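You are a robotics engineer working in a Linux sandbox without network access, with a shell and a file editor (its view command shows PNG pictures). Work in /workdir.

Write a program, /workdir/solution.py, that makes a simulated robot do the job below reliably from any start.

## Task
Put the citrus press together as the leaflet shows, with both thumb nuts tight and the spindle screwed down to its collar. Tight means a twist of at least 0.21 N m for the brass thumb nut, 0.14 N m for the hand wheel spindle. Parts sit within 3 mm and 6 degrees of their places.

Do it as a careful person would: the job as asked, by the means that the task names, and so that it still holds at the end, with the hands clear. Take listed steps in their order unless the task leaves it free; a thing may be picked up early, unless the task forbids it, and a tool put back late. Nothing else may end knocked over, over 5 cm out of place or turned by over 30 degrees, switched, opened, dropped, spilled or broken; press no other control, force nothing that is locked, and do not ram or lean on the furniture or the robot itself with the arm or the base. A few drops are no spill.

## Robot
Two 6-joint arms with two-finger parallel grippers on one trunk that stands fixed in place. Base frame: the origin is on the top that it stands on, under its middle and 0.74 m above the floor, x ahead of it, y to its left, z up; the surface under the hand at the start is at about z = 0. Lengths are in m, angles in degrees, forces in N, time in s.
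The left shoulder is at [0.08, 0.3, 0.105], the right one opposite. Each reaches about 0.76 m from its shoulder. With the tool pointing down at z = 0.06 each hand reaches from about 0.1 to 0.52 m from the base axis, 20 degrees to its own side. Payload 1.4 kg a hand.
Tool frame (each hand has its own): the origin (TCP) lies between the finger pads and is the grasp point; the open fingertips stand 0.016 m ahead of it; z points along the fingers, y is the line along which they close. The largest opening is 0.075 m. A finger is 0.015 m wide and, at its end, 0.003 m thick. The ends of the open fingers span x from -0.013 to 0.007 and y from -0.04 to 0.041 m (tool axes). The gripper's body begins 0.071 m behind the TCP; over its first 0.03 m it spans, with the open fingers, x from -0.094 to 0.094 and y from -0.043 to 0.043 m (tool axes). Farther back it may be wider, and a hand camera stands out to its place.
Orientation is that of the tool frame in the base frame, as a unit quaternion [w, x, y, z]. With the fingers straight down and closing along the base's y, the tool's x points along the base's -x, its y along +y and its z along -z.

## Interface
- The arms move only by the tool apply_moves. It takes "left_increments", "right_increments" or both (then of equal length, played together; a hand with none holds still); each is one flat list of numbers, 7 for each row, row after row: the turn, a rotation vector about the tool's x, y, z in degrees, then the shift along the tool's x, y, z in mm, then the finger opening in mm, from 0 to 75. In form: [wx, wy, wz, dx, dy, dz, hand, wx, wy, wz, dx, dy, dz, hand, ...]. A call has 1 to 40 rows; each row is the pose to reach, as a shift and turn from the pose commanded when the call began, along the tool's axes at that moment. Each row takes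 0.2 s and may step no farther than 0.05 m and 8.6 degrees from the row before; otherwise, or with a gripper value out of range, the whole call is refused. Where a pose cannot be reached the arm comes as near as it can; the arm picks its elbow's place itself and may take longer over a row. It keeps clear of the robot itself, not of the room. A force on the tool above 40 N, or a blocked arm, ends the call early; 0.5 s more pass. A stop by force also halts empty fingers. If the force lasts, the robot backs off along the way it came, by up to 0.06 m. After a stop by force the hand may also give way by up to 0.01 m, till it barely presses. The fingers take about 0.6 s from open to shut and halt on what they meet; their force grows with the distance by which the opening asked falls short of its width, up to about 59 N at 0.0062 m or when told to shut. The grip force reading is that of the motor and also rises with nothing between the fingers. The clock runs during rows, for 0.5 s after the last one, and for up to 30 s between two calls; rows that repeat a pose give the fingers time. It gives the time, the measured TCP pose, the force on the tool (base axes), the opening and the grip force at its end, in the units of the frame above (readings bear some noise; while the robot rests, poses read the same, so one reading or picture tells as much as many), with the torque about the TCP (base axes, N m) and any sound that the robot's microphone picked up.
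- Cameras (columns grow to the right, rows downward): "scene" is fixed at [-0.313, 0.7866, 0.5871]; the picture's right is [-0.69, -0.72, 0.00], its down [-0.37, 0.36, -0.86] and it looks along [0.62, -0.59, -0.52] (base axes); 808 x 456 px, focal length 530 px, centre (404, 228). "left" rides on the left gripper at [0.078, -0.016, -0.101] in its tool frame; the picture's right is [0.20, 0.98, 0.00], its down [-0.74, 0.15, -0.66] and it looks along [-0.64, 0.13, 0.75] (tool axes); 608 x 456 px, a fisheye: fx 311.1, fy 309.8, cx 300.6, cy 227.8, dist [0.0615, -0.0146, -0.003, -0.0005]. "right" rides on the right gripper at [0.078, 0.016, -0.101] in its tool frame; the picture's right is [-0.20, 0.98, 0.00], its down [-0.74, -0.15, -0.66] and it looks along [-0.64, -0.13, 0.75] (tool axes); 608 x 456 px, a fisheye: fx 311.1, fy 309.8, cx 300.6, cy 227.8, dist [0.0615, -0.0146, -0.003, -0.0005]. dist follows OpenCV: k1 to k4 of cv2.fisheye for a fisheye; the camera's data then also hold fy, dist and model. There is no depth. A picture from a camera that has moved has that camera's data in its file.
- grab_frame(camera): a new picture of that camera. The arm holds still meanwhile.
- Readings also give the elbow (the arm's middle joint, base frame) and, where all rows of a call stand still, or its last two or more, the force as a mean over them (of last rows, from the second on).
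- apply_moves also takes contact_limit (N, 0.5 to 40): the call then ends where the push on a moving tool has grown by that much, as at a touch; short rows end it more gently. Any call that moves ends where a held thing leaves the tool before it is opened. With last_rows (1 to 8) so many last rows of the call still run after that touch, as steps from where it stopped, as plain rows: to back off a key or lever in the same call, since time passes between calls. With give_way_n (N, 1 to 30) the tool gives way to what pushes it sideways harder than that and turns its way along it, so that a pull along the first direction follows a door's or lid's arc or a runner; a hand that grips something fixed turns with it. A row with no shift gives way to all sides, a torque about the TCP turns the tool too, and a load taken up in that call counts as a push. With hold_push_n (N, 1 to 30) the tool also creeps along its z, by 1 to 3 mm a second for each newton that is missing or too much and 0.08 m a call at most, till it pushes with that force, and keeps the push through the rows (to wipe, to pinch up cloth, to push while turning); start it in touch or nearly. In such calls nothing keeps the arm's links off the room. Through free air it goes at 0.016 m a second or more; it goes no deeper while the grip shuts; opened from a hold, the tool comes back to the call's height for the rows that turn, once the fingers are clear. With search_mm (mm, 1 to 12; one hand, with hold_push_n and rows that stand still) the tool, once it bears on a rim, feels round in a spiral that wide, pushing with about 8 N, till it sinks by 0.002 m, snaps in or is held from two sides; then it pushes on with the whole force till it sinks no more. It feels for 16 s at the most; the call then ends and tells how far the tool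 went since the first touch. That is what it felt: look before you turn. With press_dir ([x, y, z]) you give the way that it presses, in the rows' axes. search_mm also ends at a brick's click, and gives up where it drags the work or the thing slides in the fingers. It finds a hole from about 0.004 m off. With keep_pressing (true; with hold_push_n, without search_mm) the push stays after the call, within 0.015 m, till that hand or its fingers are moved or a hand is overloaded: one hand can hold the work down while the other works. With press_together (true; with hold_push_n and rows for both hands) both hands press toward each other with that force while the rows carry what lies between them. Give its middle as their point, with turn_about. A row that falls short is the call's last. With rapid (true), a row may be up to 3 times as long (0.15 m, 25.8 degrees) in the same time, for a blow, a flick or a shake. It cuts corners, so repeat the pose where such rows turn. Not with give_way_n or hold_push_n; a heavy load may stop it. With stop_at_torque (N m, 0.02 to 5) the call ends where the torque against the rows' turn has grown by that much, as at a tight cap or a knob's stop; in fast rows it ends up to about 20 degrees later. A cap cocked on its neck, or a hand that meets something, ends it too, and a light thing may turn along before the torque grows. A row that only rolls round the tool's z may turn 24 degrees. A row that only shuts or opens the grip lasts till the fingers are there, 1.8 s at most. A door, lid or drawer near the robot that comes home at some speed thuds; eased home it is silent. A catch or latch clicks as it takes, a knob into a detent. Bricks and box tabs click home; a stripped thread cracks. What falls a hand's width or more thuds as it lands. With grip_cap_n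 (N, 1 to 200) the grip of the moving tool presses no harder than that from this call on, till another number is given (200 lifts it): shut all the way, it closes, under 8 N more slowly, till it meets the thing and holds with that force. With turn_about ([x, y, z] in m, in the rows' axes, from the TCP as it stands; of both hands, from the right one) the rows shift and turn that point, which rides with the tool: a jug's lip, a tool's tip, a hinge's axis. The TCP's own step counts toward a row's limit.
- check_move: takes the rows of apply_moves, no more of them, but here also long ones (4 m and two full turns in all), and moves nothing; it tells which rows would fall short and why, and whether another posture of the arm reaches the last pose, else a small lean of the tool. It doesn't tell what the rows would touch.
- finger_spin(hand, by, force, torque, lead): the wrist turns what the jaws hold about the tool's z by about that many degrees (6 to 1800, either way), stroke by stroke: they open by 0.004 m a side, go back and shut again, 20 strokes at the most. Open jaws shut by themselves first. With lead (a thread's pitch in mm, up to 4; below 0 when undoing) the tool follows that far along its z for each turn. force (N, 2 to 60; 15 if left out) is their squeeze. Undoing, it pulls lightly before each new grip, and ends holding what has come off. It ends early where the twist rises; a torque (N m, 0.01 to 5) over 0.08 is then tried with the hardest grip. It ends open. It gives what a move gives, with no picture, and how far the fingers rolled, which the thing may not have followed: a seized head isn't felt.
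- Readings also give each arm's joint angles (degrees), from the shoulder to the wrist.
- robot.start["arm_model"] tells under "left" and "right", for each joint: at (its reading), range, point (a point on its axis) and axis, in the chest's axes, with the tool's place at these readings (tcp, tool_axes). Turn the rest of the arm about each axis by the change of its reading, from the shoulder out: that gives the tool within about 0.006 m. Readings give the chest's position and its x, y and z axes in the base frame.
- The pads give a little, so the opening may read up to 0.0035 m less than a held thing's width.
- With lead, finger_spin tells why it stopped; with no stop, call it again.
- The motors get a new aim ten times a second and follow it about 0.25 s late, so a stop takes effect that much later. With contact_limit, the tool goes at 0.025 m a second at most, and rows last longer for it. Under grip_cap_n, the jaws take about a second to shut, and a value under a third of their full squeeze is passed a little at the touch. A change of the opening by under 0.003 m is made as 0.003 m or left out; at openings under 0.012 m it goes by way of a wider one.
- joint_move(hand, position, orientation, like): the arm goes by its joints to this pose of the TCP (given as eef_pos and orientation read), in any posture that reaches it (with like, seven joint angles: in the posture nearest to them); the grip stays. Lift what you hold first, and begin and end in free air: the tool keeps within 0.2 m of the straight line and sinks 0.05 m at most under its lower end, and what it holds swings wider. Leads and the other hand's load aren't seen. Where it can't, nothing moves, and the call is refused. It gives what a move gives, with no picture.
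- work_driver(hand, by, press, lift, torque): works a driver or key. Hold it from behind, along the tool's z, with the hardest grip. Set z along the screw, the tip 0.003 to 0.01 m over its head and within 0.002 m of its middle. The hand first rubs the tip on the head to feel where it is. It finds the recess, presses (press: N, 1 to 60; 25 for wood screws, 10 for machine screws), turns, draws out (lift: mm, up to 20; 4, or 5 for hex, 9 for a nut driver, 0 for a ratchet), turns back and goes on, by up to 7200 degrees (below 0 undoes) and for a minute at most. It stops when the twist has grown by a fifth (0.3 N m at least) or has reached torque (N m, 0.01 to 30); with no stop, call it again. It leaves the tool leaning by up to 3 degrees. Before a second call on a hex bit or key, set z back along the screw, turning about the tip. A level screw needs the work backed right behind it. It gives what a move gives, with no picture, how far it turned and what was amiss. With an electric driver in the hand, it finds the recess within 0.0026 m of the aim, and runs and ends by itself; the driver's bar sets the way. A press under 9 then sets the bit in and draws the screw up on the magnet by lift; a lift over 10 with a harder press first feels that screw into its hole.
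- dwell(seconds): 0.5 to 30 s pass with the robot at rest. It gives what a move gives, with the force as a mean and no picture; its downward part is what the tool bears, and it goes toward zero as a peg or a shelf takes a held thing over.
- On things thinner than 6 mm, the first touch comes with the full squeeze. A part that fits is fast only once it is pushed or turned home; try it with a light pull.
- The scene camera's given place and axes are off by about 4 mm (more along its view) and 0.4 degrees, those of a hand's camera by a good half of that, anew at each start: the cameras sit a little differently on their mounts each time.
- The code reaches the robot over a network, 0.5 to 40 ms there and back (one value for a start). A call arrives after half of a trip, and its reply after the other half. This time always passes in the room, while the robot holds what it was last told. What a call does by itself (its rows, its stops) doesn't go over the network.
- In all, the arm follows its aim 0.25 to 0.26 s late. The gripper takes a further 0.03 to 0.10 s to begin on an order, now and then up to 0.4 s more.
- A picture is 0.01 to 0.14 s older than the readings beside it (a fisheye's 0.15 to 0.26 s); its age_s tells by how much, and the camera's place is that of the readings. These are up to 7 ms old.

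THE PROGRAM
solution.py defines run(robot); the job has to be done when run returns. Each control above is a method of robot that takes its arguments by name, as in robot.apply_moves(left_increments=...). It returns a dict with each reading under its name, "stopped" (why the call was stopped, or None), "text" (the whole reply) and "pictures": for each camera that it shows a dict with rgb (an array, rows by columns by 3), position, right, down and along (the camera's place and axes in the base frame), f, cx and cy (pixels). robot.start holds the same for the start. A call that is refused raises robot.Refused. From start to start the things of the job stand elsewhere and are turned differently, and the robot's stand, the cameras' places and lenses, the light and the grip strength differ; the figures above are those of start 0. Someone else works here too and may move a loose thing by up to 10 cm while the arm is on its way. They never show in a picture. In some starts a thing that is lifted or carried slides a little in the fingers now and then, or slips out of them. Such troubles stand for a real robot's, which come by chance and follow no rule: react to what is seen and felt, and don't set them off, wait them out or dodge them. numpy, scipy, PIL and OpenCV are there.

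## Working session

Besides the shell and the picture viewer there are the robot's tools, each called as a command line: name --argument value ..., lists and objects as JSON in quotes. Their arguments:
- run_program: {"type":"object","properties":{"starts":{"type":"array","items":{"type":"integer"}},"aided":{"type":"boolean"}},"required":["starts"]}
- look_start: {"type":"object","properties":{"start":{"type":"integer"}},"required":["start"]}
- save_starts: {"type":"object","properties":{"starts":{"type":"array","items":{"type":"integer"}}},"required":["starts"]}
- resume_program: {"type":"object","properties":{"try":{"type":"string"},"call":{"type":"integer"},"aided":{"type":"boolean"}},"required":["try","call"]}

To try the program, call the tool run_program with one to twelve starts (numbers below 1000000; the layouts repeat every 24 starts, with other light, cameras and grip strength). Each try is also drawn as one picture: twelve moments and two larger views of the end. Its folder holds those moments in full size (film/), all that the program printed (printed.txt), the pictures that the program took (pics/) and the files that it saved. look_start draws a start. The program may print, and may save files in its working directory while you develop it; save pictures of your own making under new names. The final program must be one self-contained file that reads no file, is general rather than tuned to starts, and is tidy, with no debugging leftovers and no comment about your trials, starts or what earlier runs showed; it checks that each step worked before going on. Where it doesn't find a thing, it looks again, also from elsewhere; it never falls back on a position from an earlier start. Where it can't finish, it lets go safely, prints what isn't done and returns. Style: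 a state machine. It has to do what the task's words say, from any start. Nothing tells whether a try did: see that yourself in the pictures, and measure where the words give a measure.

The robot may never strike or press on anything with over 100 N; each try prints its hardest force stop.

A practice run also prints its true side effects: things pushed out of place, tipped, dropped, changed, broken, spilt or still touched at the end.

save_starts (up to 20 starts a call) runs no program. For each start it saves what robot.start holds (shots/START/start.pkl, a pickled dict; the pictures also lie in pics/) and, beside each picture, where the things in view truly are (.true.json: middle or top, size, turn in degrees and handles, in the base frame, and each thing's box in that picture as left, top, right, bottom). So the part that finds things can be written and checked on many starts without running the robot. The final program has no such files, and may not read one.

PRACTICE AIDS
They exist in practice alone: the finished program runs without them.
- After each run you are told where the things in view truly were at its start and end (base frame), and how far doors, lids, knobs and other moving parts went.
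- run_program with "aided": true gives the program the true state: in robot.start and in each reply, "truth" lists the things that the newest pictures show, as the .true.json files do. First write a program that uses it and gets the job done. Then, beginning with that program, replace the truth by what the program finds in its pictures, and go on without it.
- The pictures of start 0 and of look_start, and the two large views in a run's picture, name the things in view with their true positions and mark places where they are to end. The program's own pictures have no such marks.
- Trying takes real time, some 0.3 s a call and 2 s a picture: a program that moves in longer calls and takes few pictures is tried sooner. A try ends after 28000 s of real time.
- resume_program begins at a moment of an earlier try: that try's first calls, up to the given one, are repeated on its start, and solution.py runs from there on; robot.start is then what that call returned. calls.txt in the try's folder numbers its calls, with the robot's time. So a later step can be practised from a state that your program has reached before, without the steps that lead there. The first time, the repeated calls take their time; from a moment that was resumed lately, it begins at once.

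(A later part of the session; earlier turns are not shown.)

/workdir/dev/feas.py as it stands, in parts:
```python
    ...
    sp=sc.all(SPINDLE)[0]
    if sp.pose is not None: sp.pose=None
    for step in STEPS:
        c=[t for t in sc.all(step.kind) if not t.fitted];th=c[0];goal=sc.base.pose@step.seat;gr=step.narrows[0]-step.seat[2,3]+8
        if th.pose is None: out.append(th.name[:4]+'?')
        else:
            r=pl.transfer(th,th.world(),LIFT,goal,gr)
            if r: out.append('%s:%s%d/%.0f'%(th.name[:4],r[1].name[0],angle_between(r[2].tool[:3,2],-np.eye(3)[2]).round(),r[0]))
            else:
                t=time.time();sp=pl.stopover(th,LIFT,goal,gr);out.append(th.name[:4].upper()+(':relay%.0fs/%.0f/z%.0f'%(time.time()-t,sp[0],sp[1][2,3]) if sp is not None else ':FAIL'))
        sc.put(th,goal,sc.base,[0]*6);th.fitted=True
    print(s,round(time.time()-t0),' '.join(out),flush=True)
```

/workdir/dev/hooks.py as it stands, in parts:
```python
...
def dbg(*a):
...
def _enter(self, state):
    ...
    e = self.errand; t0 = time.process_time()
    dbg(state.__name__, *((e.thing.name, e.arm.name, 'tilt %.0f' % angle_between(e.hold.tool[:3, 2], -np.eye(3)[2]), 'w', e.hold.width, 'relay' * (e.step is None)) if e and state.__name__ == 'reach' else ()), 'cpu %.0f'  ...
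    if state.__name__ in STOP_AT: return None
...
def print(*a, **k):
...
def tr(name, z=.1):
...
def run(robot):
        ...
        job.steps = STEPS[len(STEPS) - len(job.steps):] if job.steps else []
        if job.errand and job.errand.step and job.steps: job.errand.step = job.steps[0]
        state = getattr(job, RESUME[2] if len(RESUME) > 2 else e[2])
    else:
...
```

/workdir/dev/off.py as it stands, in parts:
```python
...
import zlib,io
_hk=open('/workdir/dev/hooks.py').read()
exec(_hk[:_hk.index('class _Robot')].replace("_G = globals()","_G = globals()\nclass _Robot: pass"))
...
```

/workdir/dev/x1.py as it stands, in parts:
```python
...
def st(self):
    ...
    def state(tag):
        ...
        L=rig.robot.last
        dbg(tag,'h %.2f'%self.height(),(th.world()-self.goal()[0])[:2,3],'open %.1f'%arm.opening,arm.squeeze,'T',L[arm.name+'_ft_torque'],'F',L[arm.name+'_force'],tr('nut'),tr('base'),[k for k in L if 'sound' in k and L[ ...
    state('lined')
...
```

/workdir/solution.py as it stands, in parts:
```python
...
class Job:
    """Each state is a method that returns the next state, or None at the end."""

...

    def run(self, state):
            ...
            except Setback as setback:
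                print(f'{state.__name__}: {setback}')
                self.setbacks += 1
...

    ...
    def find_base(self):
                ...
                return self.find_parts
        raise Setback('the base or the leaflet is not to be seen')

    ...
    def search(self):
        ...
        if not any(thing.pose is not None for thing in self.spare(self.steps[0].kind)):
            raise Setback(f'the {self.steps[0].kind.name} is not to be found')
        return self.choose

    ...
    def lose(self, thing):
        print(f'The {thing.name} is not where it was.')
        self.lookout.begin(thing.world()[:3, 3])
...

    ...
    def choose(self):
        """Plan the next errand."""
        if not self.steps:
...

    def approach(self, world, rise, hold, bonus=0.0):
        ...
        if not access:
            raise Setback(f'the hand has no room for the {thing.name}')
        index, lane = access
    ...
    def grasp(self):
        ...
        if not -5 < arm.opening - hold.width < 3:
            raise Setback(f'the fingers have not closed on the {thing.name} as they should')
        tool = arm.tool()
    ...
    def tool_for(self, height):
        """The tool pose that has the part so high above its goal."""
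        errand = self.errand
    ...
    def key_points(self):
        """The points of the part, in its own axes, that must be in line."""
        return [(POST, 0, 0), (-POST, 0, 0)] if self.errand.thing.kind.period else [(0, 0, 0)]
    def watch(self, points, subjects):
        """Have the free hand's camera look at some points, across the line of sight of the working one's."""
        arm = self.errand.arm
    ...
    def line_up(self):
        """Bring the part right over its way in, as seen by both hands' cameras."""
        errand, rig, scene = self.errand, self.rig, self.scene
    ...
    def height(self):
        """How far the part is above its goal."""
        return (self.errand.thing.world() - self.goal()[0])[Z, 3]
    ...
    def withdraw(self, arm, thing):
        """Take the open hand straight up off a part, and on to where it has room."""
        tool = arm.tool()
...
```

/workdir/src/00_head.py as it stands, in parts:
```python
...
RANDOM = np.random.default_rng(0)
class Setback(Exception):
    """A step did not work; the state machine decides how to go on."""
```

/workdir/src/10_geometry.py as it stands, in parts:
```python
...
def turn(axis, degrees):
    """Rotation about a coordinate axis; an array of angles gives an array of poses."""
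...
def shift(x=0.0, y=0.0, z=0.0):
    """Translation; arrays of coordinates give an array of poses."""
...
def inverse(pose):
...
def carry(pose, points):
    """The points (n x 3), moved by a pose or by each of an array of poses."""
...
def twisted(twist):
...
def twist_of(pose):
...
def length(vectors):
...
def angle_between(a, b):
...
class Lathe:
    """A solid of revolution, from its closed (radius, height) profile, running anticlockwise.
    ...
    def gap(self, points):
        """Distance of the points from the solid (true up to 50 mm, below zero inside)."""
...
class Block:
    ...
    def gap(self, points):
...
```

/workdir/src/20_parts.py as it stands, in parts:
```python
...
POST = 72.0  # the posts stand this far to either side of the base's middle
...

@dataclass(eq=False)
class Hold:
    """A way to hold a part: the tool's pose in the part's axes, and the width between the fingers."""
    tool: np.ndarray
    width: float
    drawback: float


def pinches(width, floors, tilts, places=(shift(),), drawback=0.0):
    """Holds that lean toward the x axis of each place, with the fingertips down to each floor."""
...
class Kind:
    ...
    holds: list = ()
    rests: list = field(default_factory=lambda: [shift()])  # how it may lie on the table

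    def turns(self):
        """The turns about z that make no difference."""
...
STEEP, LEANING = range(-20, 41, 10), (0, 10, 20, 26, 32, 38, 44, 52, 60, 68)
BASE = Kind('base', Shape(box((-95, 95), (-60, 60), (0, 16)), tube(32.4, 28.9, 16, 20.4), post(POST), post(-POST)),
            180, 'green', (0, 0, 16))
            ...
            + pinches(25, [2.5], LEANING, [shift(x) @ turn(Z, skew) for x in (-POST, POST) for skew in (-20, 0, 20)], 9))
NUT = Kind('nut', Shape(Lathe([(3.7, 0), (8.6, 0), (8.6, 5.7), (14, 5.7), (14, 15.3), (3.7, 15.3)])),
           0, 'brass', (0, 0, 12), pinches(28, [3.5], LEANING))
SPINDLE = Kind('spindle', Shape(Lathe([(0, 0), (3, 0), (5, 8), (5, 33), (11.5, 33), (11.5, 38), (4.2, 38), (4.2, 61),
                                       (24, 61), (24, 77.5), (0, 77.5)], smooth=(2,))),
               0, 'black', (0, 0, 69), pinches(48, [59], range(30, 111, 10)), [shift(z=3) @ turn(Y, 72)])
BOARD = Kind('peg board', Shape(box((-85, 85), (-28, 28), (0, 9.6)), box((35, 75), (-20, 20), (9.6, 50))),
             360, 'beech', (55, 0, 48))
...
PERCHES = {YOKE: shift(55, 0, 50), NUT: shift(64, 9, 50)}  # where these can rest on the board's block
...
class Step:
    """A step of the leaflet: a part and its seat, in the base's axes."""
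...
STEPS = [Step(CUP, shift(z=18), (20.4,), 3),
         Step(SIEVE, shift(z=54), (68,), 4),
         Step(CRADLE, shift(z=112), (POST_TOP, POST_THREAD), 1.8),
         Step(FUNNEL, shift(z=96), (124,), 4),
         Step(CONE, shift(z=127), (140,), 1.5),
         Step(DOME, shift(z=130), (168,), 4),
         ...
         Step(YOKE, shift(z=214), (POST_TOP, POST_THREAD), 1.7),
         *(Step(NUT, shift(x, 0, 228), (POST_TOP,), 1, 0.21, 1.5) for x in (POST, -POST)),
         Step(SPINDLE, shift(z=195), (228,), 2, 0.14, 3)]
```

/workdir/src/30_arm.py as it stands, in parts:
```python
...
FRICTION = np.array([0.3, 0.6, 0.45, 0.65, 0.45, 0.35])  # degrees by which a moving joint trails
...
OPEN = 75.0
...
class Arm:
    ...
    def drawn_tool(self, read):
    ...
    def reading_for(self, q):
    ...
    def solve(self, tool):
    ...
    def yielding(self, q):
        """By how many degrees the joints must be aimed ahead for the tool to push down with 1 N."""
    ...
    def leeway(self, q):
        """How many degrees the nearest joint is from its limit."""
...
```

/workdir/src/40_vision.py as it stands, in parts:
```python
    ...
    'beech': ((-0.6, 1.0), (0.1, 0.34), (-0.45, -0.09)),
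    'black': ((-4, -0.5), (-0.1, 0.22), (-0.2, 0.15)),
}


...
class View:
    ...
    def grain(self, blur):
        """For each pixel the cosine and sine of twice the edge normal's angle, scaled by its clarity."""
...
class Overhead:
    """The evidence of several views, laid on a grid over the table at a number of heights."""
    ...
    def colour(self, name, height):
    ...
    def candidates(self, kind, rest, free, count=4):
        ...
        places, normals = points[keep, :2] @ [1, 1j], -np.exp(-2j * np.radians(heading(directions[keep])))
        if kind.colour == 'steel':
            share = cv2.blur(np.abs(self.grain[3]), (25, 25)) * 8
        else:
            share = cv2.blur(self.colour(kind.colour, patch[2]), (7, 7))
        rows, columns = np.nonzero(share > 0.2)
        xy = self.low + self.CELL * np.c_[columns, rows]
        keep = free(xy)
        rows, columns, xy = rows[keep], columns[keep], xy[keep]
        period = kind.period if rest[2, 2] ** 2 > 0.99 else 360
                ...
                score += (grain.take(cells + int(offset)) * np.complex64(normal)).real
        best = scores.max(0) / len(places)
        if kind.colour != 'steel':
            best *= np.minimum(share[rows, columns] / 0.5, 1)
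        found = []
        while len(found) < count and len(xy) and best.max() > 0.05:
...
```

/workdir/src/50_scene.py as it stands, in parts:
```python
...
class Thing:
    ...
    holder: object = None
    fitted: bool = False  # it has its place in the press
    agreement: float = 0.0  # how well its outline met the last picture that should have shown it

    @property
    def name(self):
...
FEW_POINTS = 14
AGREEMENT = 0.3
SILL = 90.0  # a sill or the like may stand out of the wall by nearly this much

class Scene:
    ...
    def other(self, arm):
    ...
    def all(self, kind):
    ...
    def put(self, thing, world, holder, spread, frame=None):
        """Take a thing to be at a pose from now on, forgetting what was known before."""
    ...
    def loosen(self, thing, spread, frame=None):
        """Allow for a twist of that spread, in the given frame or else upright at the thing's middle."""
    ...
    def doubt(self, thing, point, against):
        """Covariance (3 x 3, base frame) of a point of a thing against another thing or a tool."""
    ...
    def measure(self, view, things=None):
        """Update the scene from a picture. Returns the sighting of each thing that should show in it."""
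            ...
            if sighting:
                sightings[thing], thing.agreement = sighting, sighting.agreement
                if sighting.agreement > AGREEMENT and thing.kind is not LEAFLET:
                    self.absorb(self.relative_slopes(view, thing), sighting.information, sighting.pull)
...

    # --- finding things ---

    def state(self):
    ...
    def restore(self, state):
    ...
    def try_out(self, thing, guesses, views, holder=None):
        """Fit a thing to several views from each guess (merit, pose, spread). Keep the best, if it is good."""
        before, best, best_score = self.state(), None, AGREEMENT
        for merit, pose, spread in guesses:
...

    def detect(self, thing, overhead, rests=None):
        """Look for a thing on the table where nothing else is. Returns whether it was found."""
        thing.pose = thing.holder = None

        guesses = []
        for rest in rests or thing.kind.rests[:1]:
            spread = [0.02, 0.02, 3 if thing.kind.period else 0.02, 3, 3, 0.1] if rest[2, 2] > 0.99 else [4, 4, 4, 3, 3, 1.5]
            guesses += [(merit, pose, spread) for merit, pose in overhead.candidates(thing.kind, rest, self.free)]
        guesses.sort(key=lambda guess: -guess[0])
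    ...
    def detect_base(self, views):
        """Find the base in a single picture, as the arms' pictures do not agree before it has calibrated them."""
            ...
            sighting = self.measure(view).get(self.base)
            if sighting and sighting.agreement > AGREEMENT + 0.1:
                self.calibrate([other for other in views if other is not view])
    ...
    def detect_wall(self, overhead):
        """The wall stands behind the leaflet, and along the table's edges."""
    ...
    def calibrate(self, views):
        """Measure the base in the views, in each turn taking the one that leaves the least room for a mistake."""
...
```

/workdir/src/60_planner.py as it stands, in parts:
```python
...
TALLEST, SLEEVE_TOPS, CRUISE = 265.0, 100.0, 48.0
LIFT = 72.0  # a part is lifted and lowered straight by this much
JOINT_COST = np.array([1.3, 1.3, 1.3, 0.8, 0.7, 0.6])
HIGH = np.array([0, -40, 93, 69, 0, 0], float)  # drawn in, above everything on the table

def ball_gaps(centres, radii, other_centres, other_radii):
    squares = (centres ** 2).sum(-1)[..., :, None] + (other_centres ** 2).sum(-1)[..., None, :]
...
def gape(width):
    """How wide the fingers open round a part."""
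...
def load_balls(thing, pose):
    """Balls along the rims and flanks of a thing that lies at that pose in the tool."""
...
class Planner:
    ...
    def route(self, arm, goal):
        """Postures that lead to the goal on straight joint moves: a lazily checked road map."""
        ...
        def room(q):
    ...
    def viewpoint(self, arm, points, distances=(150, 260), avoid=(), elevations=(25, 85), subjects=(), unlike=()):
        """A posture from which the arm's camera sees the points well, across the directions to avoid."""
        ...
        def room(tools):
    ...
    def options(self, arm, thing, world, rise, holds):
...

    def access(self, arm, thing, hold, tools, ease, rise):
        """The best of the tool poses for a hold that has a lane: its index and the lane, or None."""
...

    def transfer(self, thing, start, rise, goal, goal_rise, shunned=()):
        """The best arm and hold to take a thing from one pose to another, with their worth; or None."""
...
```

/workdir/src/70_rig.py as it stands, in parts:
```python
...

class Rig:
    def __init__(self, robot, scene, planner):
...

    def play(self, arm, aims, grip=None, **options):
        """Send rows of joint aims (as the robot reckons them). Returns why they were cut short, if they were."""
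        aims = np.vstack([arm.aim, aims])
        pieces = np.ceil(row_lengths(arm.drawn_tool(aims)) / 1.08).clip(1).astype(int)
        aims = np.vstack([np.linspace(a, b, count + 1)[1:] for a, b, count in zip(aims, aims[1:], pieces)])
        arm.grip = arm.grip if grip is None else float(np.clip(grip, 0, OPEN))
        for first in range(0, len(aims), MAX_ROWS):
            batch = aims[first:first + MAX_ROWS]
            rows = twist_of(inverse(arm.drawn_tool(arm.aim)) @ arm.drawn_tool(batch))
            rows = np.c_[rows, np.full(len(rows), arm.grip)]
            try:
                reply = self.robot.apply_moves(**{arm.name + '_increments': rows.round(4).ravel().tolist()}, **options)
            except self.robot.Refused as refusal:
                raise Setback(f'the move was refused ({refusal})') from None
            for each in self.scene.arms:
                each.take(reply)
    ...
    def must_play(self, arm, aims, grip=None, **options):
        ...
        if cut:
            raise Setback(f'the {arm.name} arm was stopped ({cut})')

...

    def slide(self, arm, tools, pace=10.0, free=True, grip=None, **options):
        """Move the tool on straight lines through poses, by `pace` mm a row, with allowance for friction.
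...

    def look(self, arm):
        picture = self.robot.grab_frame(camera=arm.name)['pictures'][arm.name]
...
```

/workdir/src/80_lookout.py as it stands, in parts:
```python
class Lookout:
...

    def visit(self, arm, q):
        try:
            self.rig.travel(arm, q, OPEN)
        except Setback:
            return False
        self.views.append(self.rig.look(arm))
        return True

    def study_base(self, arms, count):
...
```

View /tmp/a.png

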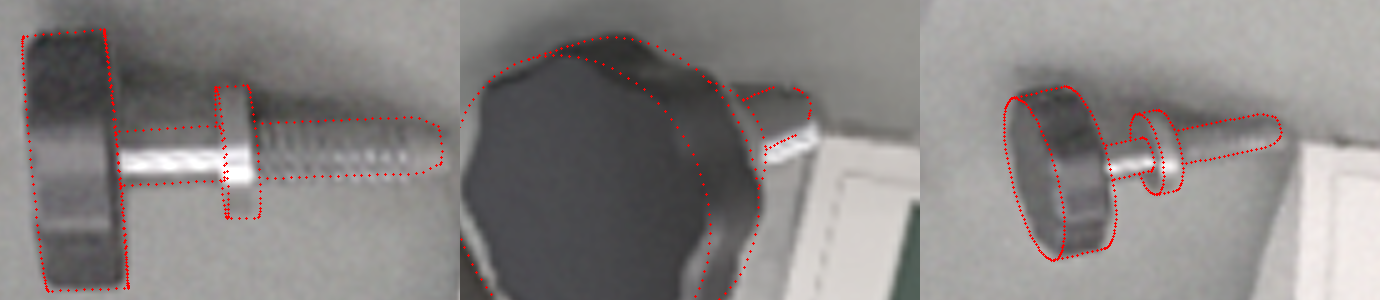

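```bash
cd /workdir; python3 - <<'E'
def sub(p,a,b,n=1):
    s=open(p).read();assert a in s,(p,a);open(p,'w').write(s.replace(a,b) if n==0 else s.replace(a,b,n))
p='src/20_parts.py'
sub(p,"""Lathe([(0, 0), (3, 0), (5, 8), (5, 33), (11.5, 33), (11.5, 38), (4.2, 38), (4.2, 61),
                                       (24, 61), (24, 77.5), (0, 77.5)], smooth=(2,))),
               0, 'black', (0, 0, 69), pinches(48, [59], range(30, 111, 10)), [shift(z=3) @ turn(Y, 72)])""",
"""Lathe([(0, 0), (3.4, 0), (5, 4), (5, 36), (12, 36), (12, 42), (5, 42), (5, 62),
                                       (24, 62), (24, 77.5), (0, 77.5)], smooth=(2,))),
               0, 'black', (0, 0, 69), pinches(48, [58], range(36, 101, 8)), [shift(z=3.6) @ turn(Y, 73.5)])""")
sub(p,"(14, 15.3), (3.7, 15.3)])),\n           0, 'brass', (0, 0, 12), pinches(28, [3.5], LEANING))","(14, 15.3), (3.7, 15.3)])),\n           0, 'brass', (0, 0, 12), pinches(28, [4.5], LEANING))")
sub(p,"1, 0.21, 1.5)","1, 0.21, 1.25)")
sub(p,"Step(SPINDLE, shift(z=195), (228,), 2, 0.14, 3)","Step(SPINDLE, shift(z=192), (228,), 2, 0.14, 3)")
p='src/40_vision.py'
sub(p,"""    'black': ((-4, -0.5), (-0.1, 0.22), (-0.2, 0.15)),
""","""    'black': ((-4, -0.5), (-0.1, 0.22), (-0.2, 0.15)),
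    'steel': ((-1.2, 1.5), (-0.1, 0.14), (-0.14, 0.2)),
""")
sub(p,"""        if kind.colour == 'steel':
            share = cv2.blur(np.abs(self.grain[3]), (25, 25)) * 8
        else:
            share = cv2.blur(self.colour(kind.colour, patch[2]), (7, 7))
        rows, columns = np.nonzero(share > 0.2)
""","""        share = cv2.blur(self.colour(kind.colour, patch[2]), (7, 7))
        if kind.colour == 'steel':  # the table is as grey as steel, but has no edges
            share = (cv2.blur(share, (13, 13)) - 0.35) * (cv2.blur(np.abs(self.grain[3]), (25, 25)) > 0.025)
        rows, columns = np.nonzero(share > 0.2)
""")
sub(p,"""        best = scores.max(0) / len(places)
        if kind.colour != 'steel':
            best *= np.minimum(share[rows, columns] / 0.5, 1)
""","""        best = scores.max(0) / len(places) * np.minimum(share[rows, columns] / 0.5, 1)
""")
p='src/50_scene.py'
sub(p,"""        thing.pose = thing.holder = None

        guesses = []
        for rest in rests or thing.kind.rests[:1]:
            spread = [0.02, 0.02, 3 if thing.kind.period else 0.02, 3, 3, 0.1] if rest[2, 2] > 0.99 else [4, 4, 4, 3, 3, 1.5]
""","""        thing.pose, thing.holder, guesses = None, None, []
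        for rest in thing.kind.rests[:None if thing.dropped else 1]:
            spread = [0.02, 0.02, 3 if thing.kind.period else 0.02, 3, 3, 0.1] if rest[Z, Z] > 0.99 else [0.7, 0.7, 4, 3, 3, 0.4]
""")
sub(p,"def detect(self, thing, overhead, rests=None):","def detect(self, thing, overhead):")
sub(p,"""    fitted: bool = False  # it has its place in the press
""","""    fitted: bool = False  # it has its place in the press
    dropped: bool = False  # it may lie any way up
""")
sub(p,"""    # --- finding things ---
""","""    def refit(self, view, thing, spread, frame=None):
        \"\"\"Measure a thing that may have shifted by a little, or else by up to about that spread.

        Returns whether it was found, or None if too little of it shows.
        \"\"\"
        before, fits = self.state(), []
        for share in (0.1, 0.4, 1):
            self.loosen(thing, share * np.asarray(spread), frame)
            sighting = self.measure(view, [thing]).get(thing)
            if sighting:
                fits.append((sighting.agreement - 0.06 * share, self.state()))
            self.restore(before)
            if not sighting or sighting.agreement > max(0.45, thing.agreement - 0.05):
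                break
        if not fits:
            return None
        agreement, state = max(fits, key=lambda fit: fit[0])
        if agreement < thing.kind.agreement:
            return False
        self.restore(state)
        thing.agreement = agreement
        return True

    # --- finding things ---
""")
sub(p,"""                sightings[thing], thing.agreement = sighting, sighting.agreement
                if sighting.agreement > AGREEMENT and""","""                sightings[thing] = sighting
                if sighting.agreement > thing.kind.agreement and""")
sub(p,"""    agreement: float = 0.0  # how well its outline met the last picture that should have shown it
""","""    agreement: float = 0.0  # how well its outline met the picture when it was last found
""")
sub(p,"AGREEMENT = 0.3\n","")
sub(p,"before, best, best_score = self.state(), None, AGREEMENT","before, best, best_score = self.state(), None, thing.kind.agreement")
sub(p,"sighting.agreement > AGREEMENT + 0.1","sighting.agreement > BASE.agreement + 0.1")
p='src/20_parts.py'
sub(p,"""# how it may lie on the table
""","""# how it may lie on the table
    agreement: float = 0.3  # at least this share of its outline meets edges in a picture that shows it
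""")
sub(p,"[shift(z=3.6) @ turn(Y, 73.5)])","[shift(z=3.6) @ turn(Y, 73.5)], 0.22)")

p='src/60_planner.py'
sub(p,"""    def access(self, arm,""","""    def swings(self, arm, thing, seat, rise, holds):
        \"\"\"As `options`, but with how many degrees the hand can swing the part clockwise from each pose.\"\"\"
        holds = [Hold(hold.tool, hold.width + SWING_ROOM, 0) for hold in holds]
        tools, ease = self.options(arm, thing, seat, rise, holds)
        free = (ease > 0) & (self.options(arm, thing, shift(z=6) @ seat, 0, holds)[1] > 21)
        runs = np.cumprod([np.roll(free, steps, 1) for steps in range(22)], 0).sum(0)
        return tools, 7.5 * (runs - 1)

    def placings(self, arm, thing, goal, holds):
        \"\"\"The options at a goal; on a thread, the easier the farther the hand can swing.\"\"\"
        if not goal.threaded:
            return self.options(arm, thing, goal.world, goal.rise, holds)
        tools, spans = self.swings(arm, thing, goal.world, goal.rise, holds)
        return tools, np.where(spans > 20, 14 + np.minimum(spans, 100) / 7 + spans / 200, -1)

    def access(self, arm,""")
s=open(p).read()
a=s.index("    def transfer(self")
s=s[:a]+'''    def transfer(self, thing, start, goal, shunned=()):
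        """The best arm and hold to take a thing from one place to another, with their worth; or None."""
        holds, choices = thing.kind.holds, []
        for arm in self.scene.arms:
            taking = self.options(arm, thing, start.world, start.rise, holds)
            able = np.flatnonzero(taking[1].max(1) > 0)
            if len(able):
                for i, tools, ease in zip(able, *self.placings(arm, thing, goal, [holds[i] for i in able])):
                    worth = min(taking[1][i].max(), ease.max()) + 0.3 * ease.max() - holds[i].drawback
                    if ease.max() > 0:
                        worth -= 3 * shunned.count((arm, holds[i]))
                        choices.append((worth, arm, holds[i], (taking[0][i], taking[1][i], start.rise), (tools, ease, goal.rise)))
        for worth, arm, hold, *ends in sorted(choices, key=lambda choice: -choice[0])[:10]:
            if all(self.access(arm, thing, hold, *end) for end in ends):
                return worth, arm, hold
        return None

    def spots(self, thing):
        """Free places where a thing can be set down."""
        kind, (board,) = thing.kind, self.scene.all(BOARD)
        others = [other for other in self.scene.known() if other is not thing]
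        solids = self.scene.fixtures + [(other.kind.shape, other.world()) for other in others]
        points = load_balls(thing, shift())[:, :3]
        for _ in range(300):
            spot = shift(RANDOM.uniform(100, 520), RANDOM.uniform(-400, 400)) @ turn(Z, RANDOM.uniform(0, 360))
            spot = spot @ kind.rests[0]
            if min(shape.gap(carry(inverse(pose) @ spot, points)).min() for shape, pose in solids) > 22:
                yield Place(spot)
        if kind in PERCHES and board.pose is not None:
            yield from map(Place, board.world() @ PERCHES[kind] @ turn(Z, np.arange(25, 160, 13) if kind.period else [0]))

    def stopover(self, thing, start, goal):
        """The best spot by way of which a thing gets to its goal in two transfers, with its worth; or None."""
        found = []
        for spot in self.spots(thing):
            if len(found) >= 5 and max(option[0] for option in found) > 24:
                break
            second = self.transfer(thing, spot, goal)
            first = second and self.transfer(thing, start, spot)
            if first:
                found.append((min(first[0], second[0]), spot))
        return max(found, key=lambda option: option[0], default=None)

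    def best_swing(self, thing, goal, shunned):
        """The arm, hold and turn from which a threaded part is turned best, and by how much; or None."""
        holds, choices = thing.kind.holds, []
        for arm in self.scene.arms:
            for hold, tools, spans in zip(holds, *self.swings(arm, thing, goal.world, goal.rise, holds)):
                worth = spans.max() - 12 * hold.drawback - 30 * shunned.count((arm, hold))
                choices.append((worth, arm, hold, tools, spans))
        for _, arm, hold, tools, spans in sorted(choices, key=lambda choice: -choice[0])[:8]:
            if spans.max() > 20 and self.access(arm, thing, hold, tools, spans - spans.max() + 20, goal.rise):
                return arm, hold, tools, spans
        return None


'''
s=s.replace('''def ball_gaps(''','''@dataclass(eq=False)
class Place:
    """A pose at which a part is taken or set down, and from how far above it goes straight there."""
    world: np.ndarray
    rise: float = LIFT
    threaded: bool = False


def ball_gaps(''').replace("JOINT_COST = ","SWING_ROOM = 12.0  # the fingers open this much wider to swing back round a threaded part\nJOINT_COST = ",1)
open(p,'w').write(s)

p='src/70_rig.py'
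s=open(p).read()
a=s.index("    def play(self");b=s.index("            try:\n                reply")
s=s[:a]+'''    def play(self, arm, aims, grip=None, **options):
        """Send rows of joint aims (as the robot reckons them), with one opening for all or one for each.

        Returns why they were cut short, if they were.
        """
        grips = np.broadcast_to(arm.grip if grip is None else np.clip(grip, 0, OPEN), len(aims))
        aims = np.vstack([arm.aim, aims])
        pieces = np.ceil(row_lengths(arm.drawn_tool(aims)) / 1.11).clip(1).astype(int)
        aims = np.vstack([np.linspace(a, b, count + 1)[1:] for a, b, count in zip(aims, aims[1:], pieces)])
        grips, arm.grip = np.repeat(grips, pieces), float(grips[-1])
        for first in range(0, len(aims), MAX_ROWS):
            batch = aims[first:first + MAX_ROWS]
            rows = twist_of(inverse(arm.drawn_tool(arm.aim)) @ arm.drawn_tool(batch))
            rows = np.c_[rows, grips[first:first + MAX_ROWS]]
'''+s[b:]
a=s.index("    def slide(self");b=s.index("    def look(self")
s=s[:a]+'''    def slide(self, arm, tools, pace=10.0, **manner):
        """Move the tool on straight lines through poses, by `pace` mm a row; the manner is that of `lead`."""
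        path = [arm.tool()]
        for index, tool in enumerate(tools):
            start, way = path[-1], twist_of(inverse(path[-1]) @ tool)
            count = int(np.ceil(max(length(way[3:]) / pace, length(way[:3]) / min(0.7 * pace, 7), 0.1)))
            shares = easing(count) if index == len(tools) - 1 else np.arange(1, count + 1) / count
            path += list(start @ twisted(shares[:, None] * way))
        return self.lead(arm, np.array(path[1:]), **manner)

    def lead(self, arm, tools, push=None, grip=None, **options):
        """Go through tool poses, one a row, with each joint aimed ahead by its friction.

        A new opening is taken up before the move. With a push (N, downward) the tool is taken to
        touch something; without, the joints' leads are corrected by how well they arrive.
        """
        q = arm.solve(tools)
        if (arm.leeway(q) < -1.5).any():
            raise Setback(f'the {arm.name} arm cannot reach there')
        reads, middle = np.vstack([arm.read, arm.reading_for(q)]), arm.leads.mean(0)
        reached, ways = arm.read, [np.zeros(6)]
        for read in reads[1:]:
            moving = np.abs(read - reached) > 0.035
            ways.append(np.where(moving, np.sign(read - reached), ways[-1]))
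            reached = np.where(moving, read, reached)
        aims = reads[1:] + middle + np.array(ways[1:]) * (arm.leads[1] - middle)
        aims = np.vstack([aims, aims[-1], reads[-1] + middle])
        if push:
            aims += push * arm.yielding(q[-1]) * np.minimum(np.arange(1, len(aims) + 1) / 3, 1)[:, None]
        if grip is not None:
            aims = np.vstack([np.tile(arm.read + middle, (3, 1)), aims])
            grip = np.r_[arm.grip, np.full(len(aims) - 1, grip)]
        cut = self.play(arm, np.clip(aims, *(arm.limits + [-1.5, 1.5]).T), grip, **options)
        if push is None and not cut:
            change = np.clip(0.7 * (reads[-1] - arm.read), -0.3, 0.3) * np.abs(ways[-1])
            arm.leads += change * (0.6 + 0.4 * ways[-1] * [[-1], [1]])
            middle, half = arm.leads.mean(0), np.clip((arm.leads[1] - arm.leads[0]) / 2, 0.4 * FRICTION, 1.8 * FRICTION)
            arm.leads = np.clip(middle, -2.5, 2.5) + half * [[-1], [1]]
        return cut

    def glide(self, arm, tools, pace=14.0, **manner):
        """Slide, where nothing should stop the arm."""
        cut = self.slide(arm, tools, pace, **manner) if len(tools) else None
        if cut:
            raise Setback(f'the {arm.name} arm was stopped ({cut})')

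    def settle(self, arm, tool, points, tolerance):
        """Nudge the tool till some points (in its axes) are where that pose has them, above all sideways."""
        for nudges in range(5):
            miss = length((carry(arm.tool(), points) - carry(tool, points)) * [1, 1, 0.4]).max()
            if miss < tolerance * (1 + 0.15 * nudges):
                break
            self.glide(arm, [tool], 5)

    def shut(self, arm, force):
        self.must_play(arm, [arm.aim] * 3, 0, grip_cap_n=force)

    def open(self, arm, opening):
        """Take the strain off the arm, then open the fingers."""
        self.must_play(arm, [arm.read + arm.leads.mean(0)] * 4, [arm.grip, arm.grip, opening, opening])

'''+s[b:]
s=s.replace('''class Rig:''','''def easing(count):
    """Shares of a way for about so many rows, with a gentle end."""
    shares = np.arange(1, count + 1) / count
    return np.r_[shares[:-1], 1 - 0.4 / count, 1 - 0.12 / count, 1] if count > 1 else shares


class Rig:''')
open(p,'w').write(s)
E
cat > src/90_job.py <<'E'
# ---------------------------------------------------------------------------------------------
# The job
# ---------------------------------------------------------------------------------------------
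GRIP_FORCE = 45
PAD_FRICTION = 1.0
ENTRY = 7.0  # a part is lined up this far above where it has to find its way in
SETBACKS = 8  # so many things may go wrong in one step


@dataclass(eq=False)
class Errand:
    """One arm taking one part from its place to its seat or, if a spot is given, to that spot."""
    thing: Thing
    arm: Arm
    hold: Hold
    start: Place = None
    spot: Place = None
    turned: np.ndarray = None  # the turn about its own z with which the part is taken or set down
    span: float = 0.0  # how far the hand can swing it clockwise from there
    width: float = 0.0  # the opening with which it is held
    clear: float = 0.0  # the height to which it has to be lifted straight to be free
    watched: bool = False  # the other hand's camera looks on
    attempts: int = 0


class Job:
    """Each state is a method that returns the next state, or None at the end."""

    def __init__(self, robot):
        self.scene = Scene(robot.start)
        self.planner = Planner(self.scene)
        self.rig = Rig(robot, self.scene, self.planner)
        self.lookout = Lookout(self.scene, self.planner, self.rig)
        self.steps, self.errand, self.shunned, self.setbacks = list(STEPS), None, [], 0

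    def run(self, state):
        while state:
            try:
                state = self.enter(state)
            except Setback as setback:
                print(f'{state.__name__}: {setback}')
                self.setbacks += 1
                state = self.recover if self.setbacks < SETBACKS else self.give_up if state != self.give_up else None

    def enter(self, state):
        return state()

    # --- getting to know the table ---

    def get_up(self):
        for arm in self.scene.arms:
            self.rig.rise(arm)
        return self.find_base

    def find_base(self):
        scene, lookout = self.scene, self.lookout
        for _ in range(4):
            known = len(lookout.views)
            lookout.sweep(scene.arms, 4)
            if scene.base.pose is not None:
                scene.calibrate(lookout.views[known:])
            elif not scene.detect_base(lookout.views):
                continue
            if scene.detect_wall(Overhead(scene, lookout.views)):
                self.planner.floor = SLEEVE_TOPS
                lookout.study_base(scene.arms[::-1], 3)
                return self.find_parts
        raise Setback('the base or the leaflet is not to be seen')

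    def find_parts(self):
        scene, lookout = self.scene, self.lookout
        for _ in range(4):
            lookout.sweep(scene.arms, 3)
            lookout.recognise()
            if not lookout.missing():
                break
        self.planner.floor = CRUISE
        return self.choose

    def search(self):
        """Look for the part that is needed next, from new places each time."""
        scene, lookout = self.scene, self.lookout
        arms = sorted(scene.arms, key=lambda arm: length(arm.tool()[:3, 3] - lookout.near))
        for attempt in range(6):
            lookout.sweep([arms[attempt % 2]], 3)
            lookout.recognise()
            if not lookout.missing() or attempt and self.candidates():
                return self.choose
        raise Setback(f'the {self.steps[0].kind.name} is not to be found')

    def candidates(self):
        """The parts that could be used for the next step."""
        return [thing for thing in self.scene.known() if thing.kind is self.steps[0].kind and not thing.fitted]

    def lose(self, thing):
        print(f'The {thing.name} is not where it was.')
        self.lookout.begin(thing.world()[:3, 3])
        thing.pose = thing.holder = self.errand = None
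        return self.search

    # --- taking a part ---

    def seat(self):
        step = self.steps[0]
        return Place(self.scene.base.world() @ step.seat, step.narrows[0] + ENTRY - step.seat[Z, 3], step.twist > 0)

    def goal(self):
        return self.errand.spot or self.seat()

    def place_of(self, thing):
        """Where a thing is; one that is in the press comes out the way it went in."""
        world, seat = thing.world(), self.seat()
        return Place(world, max(seat.rise - (world - seat.world)[Z, 3], 10) if thing.holder else LIFT)

    def choose(self):
        """Plan the next errand."""
        self.errand = None
        if not self.steps:
            return self.finish
        planner, seat, things = self.planner, self.seat(), self.candidates()
        things = [thing for thing in things if thing.holder] or things
        if not things:
            self.lookout.begin(seat.world[:3, 3])
            return self.search
        if seat.threaded and things[0].holder:
            self.errand = Errand(things[0], None, None)
            return self.take_up
        plans = [(planner.transfer(thing, self.place_of(thing), seat, self.shunned), thing, None) for thing in things]
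        worth = max((plan[0] for plan, *_ in plans if plan), default=0)
        if worth < 22:
            for thing in things:
                stopover = planner.stopover(thing, self.place_of(thing), seat)
                plan = stopover and planner.transfer(thing, self.place_of(thing), stopover[1], self.shunned)
                if plan:
                    plans.append(((stopover[0] - 4, *plan[1:]), thing, stopover[1]))
        plans = [plan for plan in plans if plan[0]]
        if not plans:
            raise Setback(f'no way is found to take the {things[0].name} to its place')
        (_, arm, hold), thing, spot = max(plans, key=lambda plan: plan[0][0])
        self.errand = Errand(thing, arm, hold, self.place_of(thing), spot)
        return self.reach

    def approach(self, hold, tools, ease, rise):
        """Take the hand to above the easiest of the tool poses. Returns its index."""
        errand, rig = self.errand, self.rig
        arm, thing = errand.arm, errand.thing
        access = self.planner.access(arm, thing, hold, tools, ease, rise)
        if not access:
            raise Setback(f'the hand has no room for the {thing.name}')
        index, lane = access
        way = lane + [shift(z=rise) @ tools[index]]
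        rig.park(self.scene.other(arm))
        rig.travel(arm, arm.solve(way[0]), None if arm.load else gape(hold.width))
        rig.glide(arm, way[1:])
        errand.turned = thing.kind.turns()[index]
        return index

    def observe(self, arm, thing, spread, frame=None):
        """Take a picture to find a thing that may have shifted, and measure the rest. Returns as `refit`."""
        scene, view = self.scene, self.rig.look(arm)
        found = scene.refit(view, thing, spread, frame)
        scene.measure(view, [other for other in scene.known() if other is not thing])
        return found

    def reach(self):
        """Put the open fingers round the part, and see that it is still there."""
        errand, rig = self.errand, self.rig
        arm, thing, rise = errand.arm, errand.thing, errand.start.rise
        (tools,), (ease,) = self.planner.options(arm, thing, thing.world(), rise, [errand.hold])
        self.approach(errand.hold, tools, ease, rise)
        turnable = bool(thing.kind.period) or thing.world()[Z, Z] < 0.99
        for height in (rise, 0):
            if self.observe(arm, thing, [0, 0, 6 * turnable, 8, 8, 0]) is False:
                rig.glide(arm, [shift(z=rise - height) @ arm.tool()])
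                return self.lose(thing)
            tool = thing.world() @ errand.turned @ errand.hold.tool
            if height:
                rig.settle(arm, shift(z=rise) @ tool, [(0, 0, 0)], 2.5)
                rig.glide(arm, [tool])
        rig.settle(arm, tool, [(0, 0, 10)], 1.2)
        return self.grasp

    def grasp(self):
        errand, rig, scene = self.errand, self.rig, self.scene
        arm, thing, hold = errand.arm, errand.thing, errand.hold
        rig.shut(arm, GRIP_FORCE)
        dbg('  gripped', thing.name, round(arm.opening, 1), 'of', hold.width, arm.squeeze)
        if not max(hold.width - 5, 1) < arm.opening < hold.width + 3:
            raise Setback(f'the fingers have not closed on the {thing.name} as they should')
        tool, world = arm.tool(), thing.world()
        aside = carry(inverse(tool) @ world @ errand.turned, [hold.tool[:3, 3]])[0, Y]
        scene.put(thing, tool @ shift(y=-aside) @ inverse(tool) @ world, arm, [1.5, 2, 1.5, 1, 0.4, 1], tool @ shift(z=9))
        arm.load, errand.width, errand.clear = thing, arm.opening, world[Z, 3] + errand.start.rise
        rig.glide(arm, [shift(z=rise) @ tool for rise in (errand.start.rise / 3, errand.start.rise)], 8)
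        self.see_load()
        return self.deliver

    def holding(self):
        """Whether the part is still in the hand; if so, it is measured there."""
        errand = self.errand
        arm, thing = errand.arm, errand.thing
        if arm.opening < max(errand.width - 8, 1):
            return False
        return self.observe(arm, thing, [1.5, 9, 1.5, 4, 0.4, 4], arm.tool() @ shift(z=9)) is not False

    def see_load(self):
        if not self.holding():
            raise Setback(f'the {self.errand.thing.name} is not in the hand')

    # --- setting it down ---

    def present_hold(self):
        return Hold(inverse(self.errand.thing.pose), self.errand.hold.width, 0)

    def tool_for(self, height):
        """The tool pose that has the part so high above its goal."""
        errand = self.errand
        return shift(z=height) @ self.goal().world @ errand.turned @ inverse(errand.thing.pose)

    def height(self):
        """How far the part is above its goal."""
        return (self.errand.thing.world() - self.goal().world)[Z, 3]

    def key_points(self):
        """The points of the part, in its own axes, that must be in line."""
        return [(POST, 0, 0), (-POST, 0, 0)] if self.errand.thing.kind.period else [(0, 0, 0)]

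    def deliver(self):
        errand, goal, hold = self.errand, self.goal(), self.present_hold()
        errand.clear = 0
        (tools,), (ease,) = self.planner.placings(errand.arm, errand.thing, goal, [hold])
        index = self.approach(hold, tools, ease, goal.rise)
        errand.clear = goal.world[Z, 3] + goal.rise
        if goal.threaded:
            errand.span = self.planner.swings(errand.arm, errand.thing, goal.world, goal.rise, [hold])[1][0, index]
        return self.line_up

    def watch(self, points):
        """Have the free hand's camera look at some points, across the line of sight of the working one's."""
        arm, subjects = self.errand.arm, [self.errand.thing, self.scene.base]
        watcher = self.scene.other(arm)
        sight = np.mean(points, 0) - (arm.tool() @ arm.mount)[:3, 3]
        for distances in ((130, 230), (230, 400)):
            q = self.planner.viewpoint(watcher, points, distances, [sight], (5, 55), subjects)
            if q is not None and self.lookout.go(watcher, q):
                return True
        return False

    def line_up(self):
        """Bring the part right over its way in, as seen by both hands' cameras."""
        errand, rig, scene = self.errand, self.rig, self.scene
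        arm, thing = errand.arm, errand.thing
        rise, play = self.goal().rise, 5 if errand.spot else self.steps[0].play
        if play < 2.5 and not errand.watched:
            errand.watched = self.watch(np.vstack([carry(thing.world(), self.key_points()) + [0, 0, z] for z in (-12, 0, 12)]))
        tolerance = max(0.7, 0.35 * play)
        for rounds in range(3):
            self.see_load()
            if errand.watched:
                self.observe(scene.other(arm), thing, [0.5, 3, 0.5, 2, 0.3, 2], arm.tool() @ shift(z=9))
            points = carry(thing.pose, self.key_points())
            miss = length((carry(arm.tool(), points) - carry(self.tool_for(rise), points)) * [1, 1, 0.3]).max()
            dbg('  miss', round(miss, 2), 'sd', np.sqrt(np.diag(scene.doubt(thing, (0, 0, 0), scene.base))).round(2))
            rig.settle(arm, self.tool_for(rise), points, tolerance)
            if miss < tolerance + 0.8 + 0.5 * rounds:
                break
        return self.lower

    def sink(self, height):
        """Lower the part to a height above its goal, jiggling it under a light push if it catches."""
        errand, rig = self.errand, self.rig
        arm, thing = errand.arm, errand.thing
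        for radius in (0, 1.2, 2.2, 3.2):
            if radius:
                share = np.linspace(0, 1, 21)[1:]
                around, size = 5 * np.pi * share, radius * np.minimum(1, 3 * np.minimum(share, 1 - share))
                centre = shift(*thing.world()[:3, 3])
                swing = turn(Z, 0.6 * size * np.sin(around * 0.6) * bool(thing.kind.period))
                sway = shift(size * np.cos(around), size * np.sin(around)) @ centre @ swing @ inverse(centre)
                rig.glide(arm, sway @ self.tool_for(self.height()), 3, push=2 + radius / 2)
            if not radius or self.height() > height + 2:
                rig.glide(arm, [self.tool_for(height)], 3 if self.height() - height < 30 else 8, push=1)
            dbg('  sink', height, 'radius', radius, '->', round(self.height(), 2), (thing.world() - self.goal().world)[:2, 3])
            if self.height() < height + 2:
                return
        raise Setback(f'the {thing.name} does not go down')

    def lower(self):
        """Lower the part through each of its narrows, and then onto its seat or its thread."""
        errand, step = self.errand, self.steps[0]
        if not errand.spot:
            for narrow in step.narrows:
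                if narrow - step.seat[Z, 3] > 9:
                    self.sink(narrow - step.seat[Z, 3] - 5)
            if step.twist:
                return self.start_thread
        if errand.spot or step.play > 2.5:  # it is not centred by its seat
            if self.height() > 12:
                self.rig.glide(errand.arm, [self.tool_for(5)], 6, push=0)
            self.see_load()
            self.rig.settle(errand.arm, self.tool_for(min(self.height(), 6)), carry(errand.thing.pose, [(0, 0, 0)]), 1)
        self.sink(0)
        return self.release

    def release(self):
        errand, rig, scene = self.errand, self.rig, self.scene
        arm, thing, goal = errand.arm, errand.thing, self.goal()
        world = shift(z=self.height() * goal.threaded) @ goal.world @ errand.turned
        rig.open(arm, gape(errand.hold.width))
        arm.load = None
        if errand.spot:
            scene.put(thing, world, None, [0.02, 0.02, 2, 2, 2, 0.5])
        else:
            scene.put(thing, world, scene.base, [0.7, 0.7, 0.2 * bool(thing.kind.period), 0.7, 0.7, 0.7])
            scene.loosen(scene.base, [0, 0, 0.05, 0.15, 0.15, 0])
        self.withdraw(arm, thing)
        return self.choose if errand.spot else self.check

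    def withdraw(self, arm, thing):
        """Take the open hand straight up off a part, and on to where it has room."""
        tool = arm.tool()
        top = carry(thing.world(), [thing.kind.shape.middle])[0, Z] + thing.kind.shape.middle[Z]
        for rise in np.arange(max(18, top + 22 - tool[Z, 3]), 0, -6):
            lifted = shift(z=rise) @ tool
            lane = self.planner.lane(arm, lifted, arm.opening) if arm.leeway(arm.solve(lifted)) > 0 else None
            if lane is not None:
                self.rig.glide(arm, [lifted] + lane, 12)
                return
        self.rig.glide(arm, [tool @ shift(z=-40)], 10)

    # --- threads ---

    def swing(self, start, end, lift=0.0, pace=8.0, **manner):
        """Swing the hand round the thread, between two angles clockwise of where its strokes begin."""
        errand, pitch = self.errand, self.steps[0].pitch
        shares = easing(int(np.ceil(abs(end - start) / pace)))
        heights = self.height() - pitch * shares * max(end - start, 0) / 360
        heights = np.maximum(heights, 0) + lift * np.minimum(1, 5 * np.minimum(shares, 1 - shares))
        poses = shift(z=heights) @ self.seat().world @ errand.turned @ turn(Z, -start - shares * (end - start))
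        return self.rig.lead(errand.arm, poses @ (inverse(errand.thing.pose) if errand.arm.load else errand.hold.tool), **manner)

    def start_thread(self):
        """Push the part onto its thread and give it a first turn."""
        errand = self.errand
        for _ in range(4):
            height = self.height()
            self.rig.glide(errand.arm, [self.tool_for(height - 1)], 3, push=3)
            dbg('  push', round(self.height(), 2))
            if self.height() > height - 1.5:
                break
        cut = self.swing(0, errand.span, pace=5, push=3)
        if cut:
            raise Setback(f'the {errand.thing.name} does not turn ({cut})')
        dbg('  started', errand.span, round(self.height(), 2))
        return self.release

    def take_up(self):
        """Put the hand that can swing farthest round a part that sits on its thread."""
        errand, seat = self.errand, self.seat()
        plan = self.planner.best_swing(errand.thing, seat, self.shunned)
        if not plan:
            raise Setback(f'no hand can turn the {errand.thing.name}')
        errand.arm, errand.hold, tools, spans = plan
        rise = self.height() + 20
        index = self.approach(errand.hold, tools, spans - spans.max() + 20, min(rise, seat.rise))
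        errand.span = spans[index]
        dbg('  swing', errand.arm.name, 'tilt %.0f' % angle_between(errand.hold.tool[:3, 2], -np.eye(3)[2]), errand.span)
        self.see_thread()
        tool = shift(z=self.height()) @ self.seat().world @ errand.turned @ errand.hold.tool
        self.rig.glide(errand.arm, [tool], 6)
        return self.screw

    def see_thread(self):
        errand = self.errand
        if self.observe(errand.arm, errand.thing, [1, 1, 0, 1, 1, 6]) is False:
            raise Setback(f'the {errand.thing.name} is not on its thread')

    def stroke(self, force, span, push=0.0):
        """Shut the fingers, swing clockwise, open them and swing back."""
        errand, step = self.errand, self.steps[0]
        arm, thing = errand.arm, errand.thing
        cut = self.swing(0, span, push=push, grip=0, grip_cap_n=force)
        L = self.rig.robot.last
        dbg('  stroke %.1f' % self.height(), 'open %.1f' % arm.opening, arm.squeeze, L[arm.name + '_ft_torque'][2], cut or '')
        if cut or abs(arm.opening - errand.hold.width) > 6:
            raise Setback(f'the fingers have lost the {thing.name}')
        thing.pose = shift(z=-min(step.pitch * span / 360, max(self.height(), 0))) @ thing.pose
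        cut = self.swing(span, 0, lift=3, grip=gape(errand.hold.width + SWING_ROOM))
        if cut:
            raise Setback(f'the {arm.name} arm was stopped ({cut})')

    def screw(self):
        """Run the part down, with a grip so light that the pads slip on it once it is tight."""
        errand, step = self.errand, self.steps[0]
        force = 2000 * step.twist / PAD_FRICTION / errand.hold.width
        advance, stalls, push = step.pitch * errand.span / 360, 0, 2
        while stalls < 3:
            height = self.height()
            count = int(np.ceil((max(height, 0) + 0.3) / advance))
            for _ in range(min(count, 5)):
                self.stroke(max(force, 15 * bool(push)) if count > 5 else force, errand.span, push)
            self.see_thread()
            dbg('  height %.2f' % self.height(), 'of', height - min(count, 5) * advance, tr(errand.thing.name))
            if count <= 5 and self.height() < 1:
                return self.tighten
            push = 0 if height - self.height() > 0.5 * min(count, 5) * advance else 4
            stalls = stalls + 1 if push else 0
        raise Setback(f'the {errand.thing.name} does not go down its thread')

    def tighten(self):
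        errand = self.errand
        errand.thing.fitted = True
        self.withdraw(errand.arm, errand.thing)
        return self.check

    # --- checking and putting right ---

    def check(self):
        """See that the part sits as it should; if it does not, the step is done again."""
        errand, scene, step = self.errand, self.scene, self.steps[0]
        thing, spread = errand.thing, [6, 6, 1 * bool(step.kind.period), 4, 4, 6]
        found = [self.observe(arm, thing, spread) for arm in (scene.arms if errand.watched else [errand.arm])]
        if not any(found):
            points = carry(thing.world(), load_balls(thing, shift())[::3, :3])
            q = self.planner.viewpoint(errand.arm, points, (150, 300), elevations=(15, 70), subjects=[thing])
            if q is None or not self.lookout.go(errand.arm, q) or not self.observe(errand.arm, thing, spread):
                thing.dropped, thing.fitted = True, False
                return self.lose(thing)
        off = carry(inverse(step.seat) @ thing.pose, [step.kind.shape.middle])[0] - step.kind.shape.middle
        tilt = angle_between(thing.pose[:3, Z], np.eye(3)[Z])
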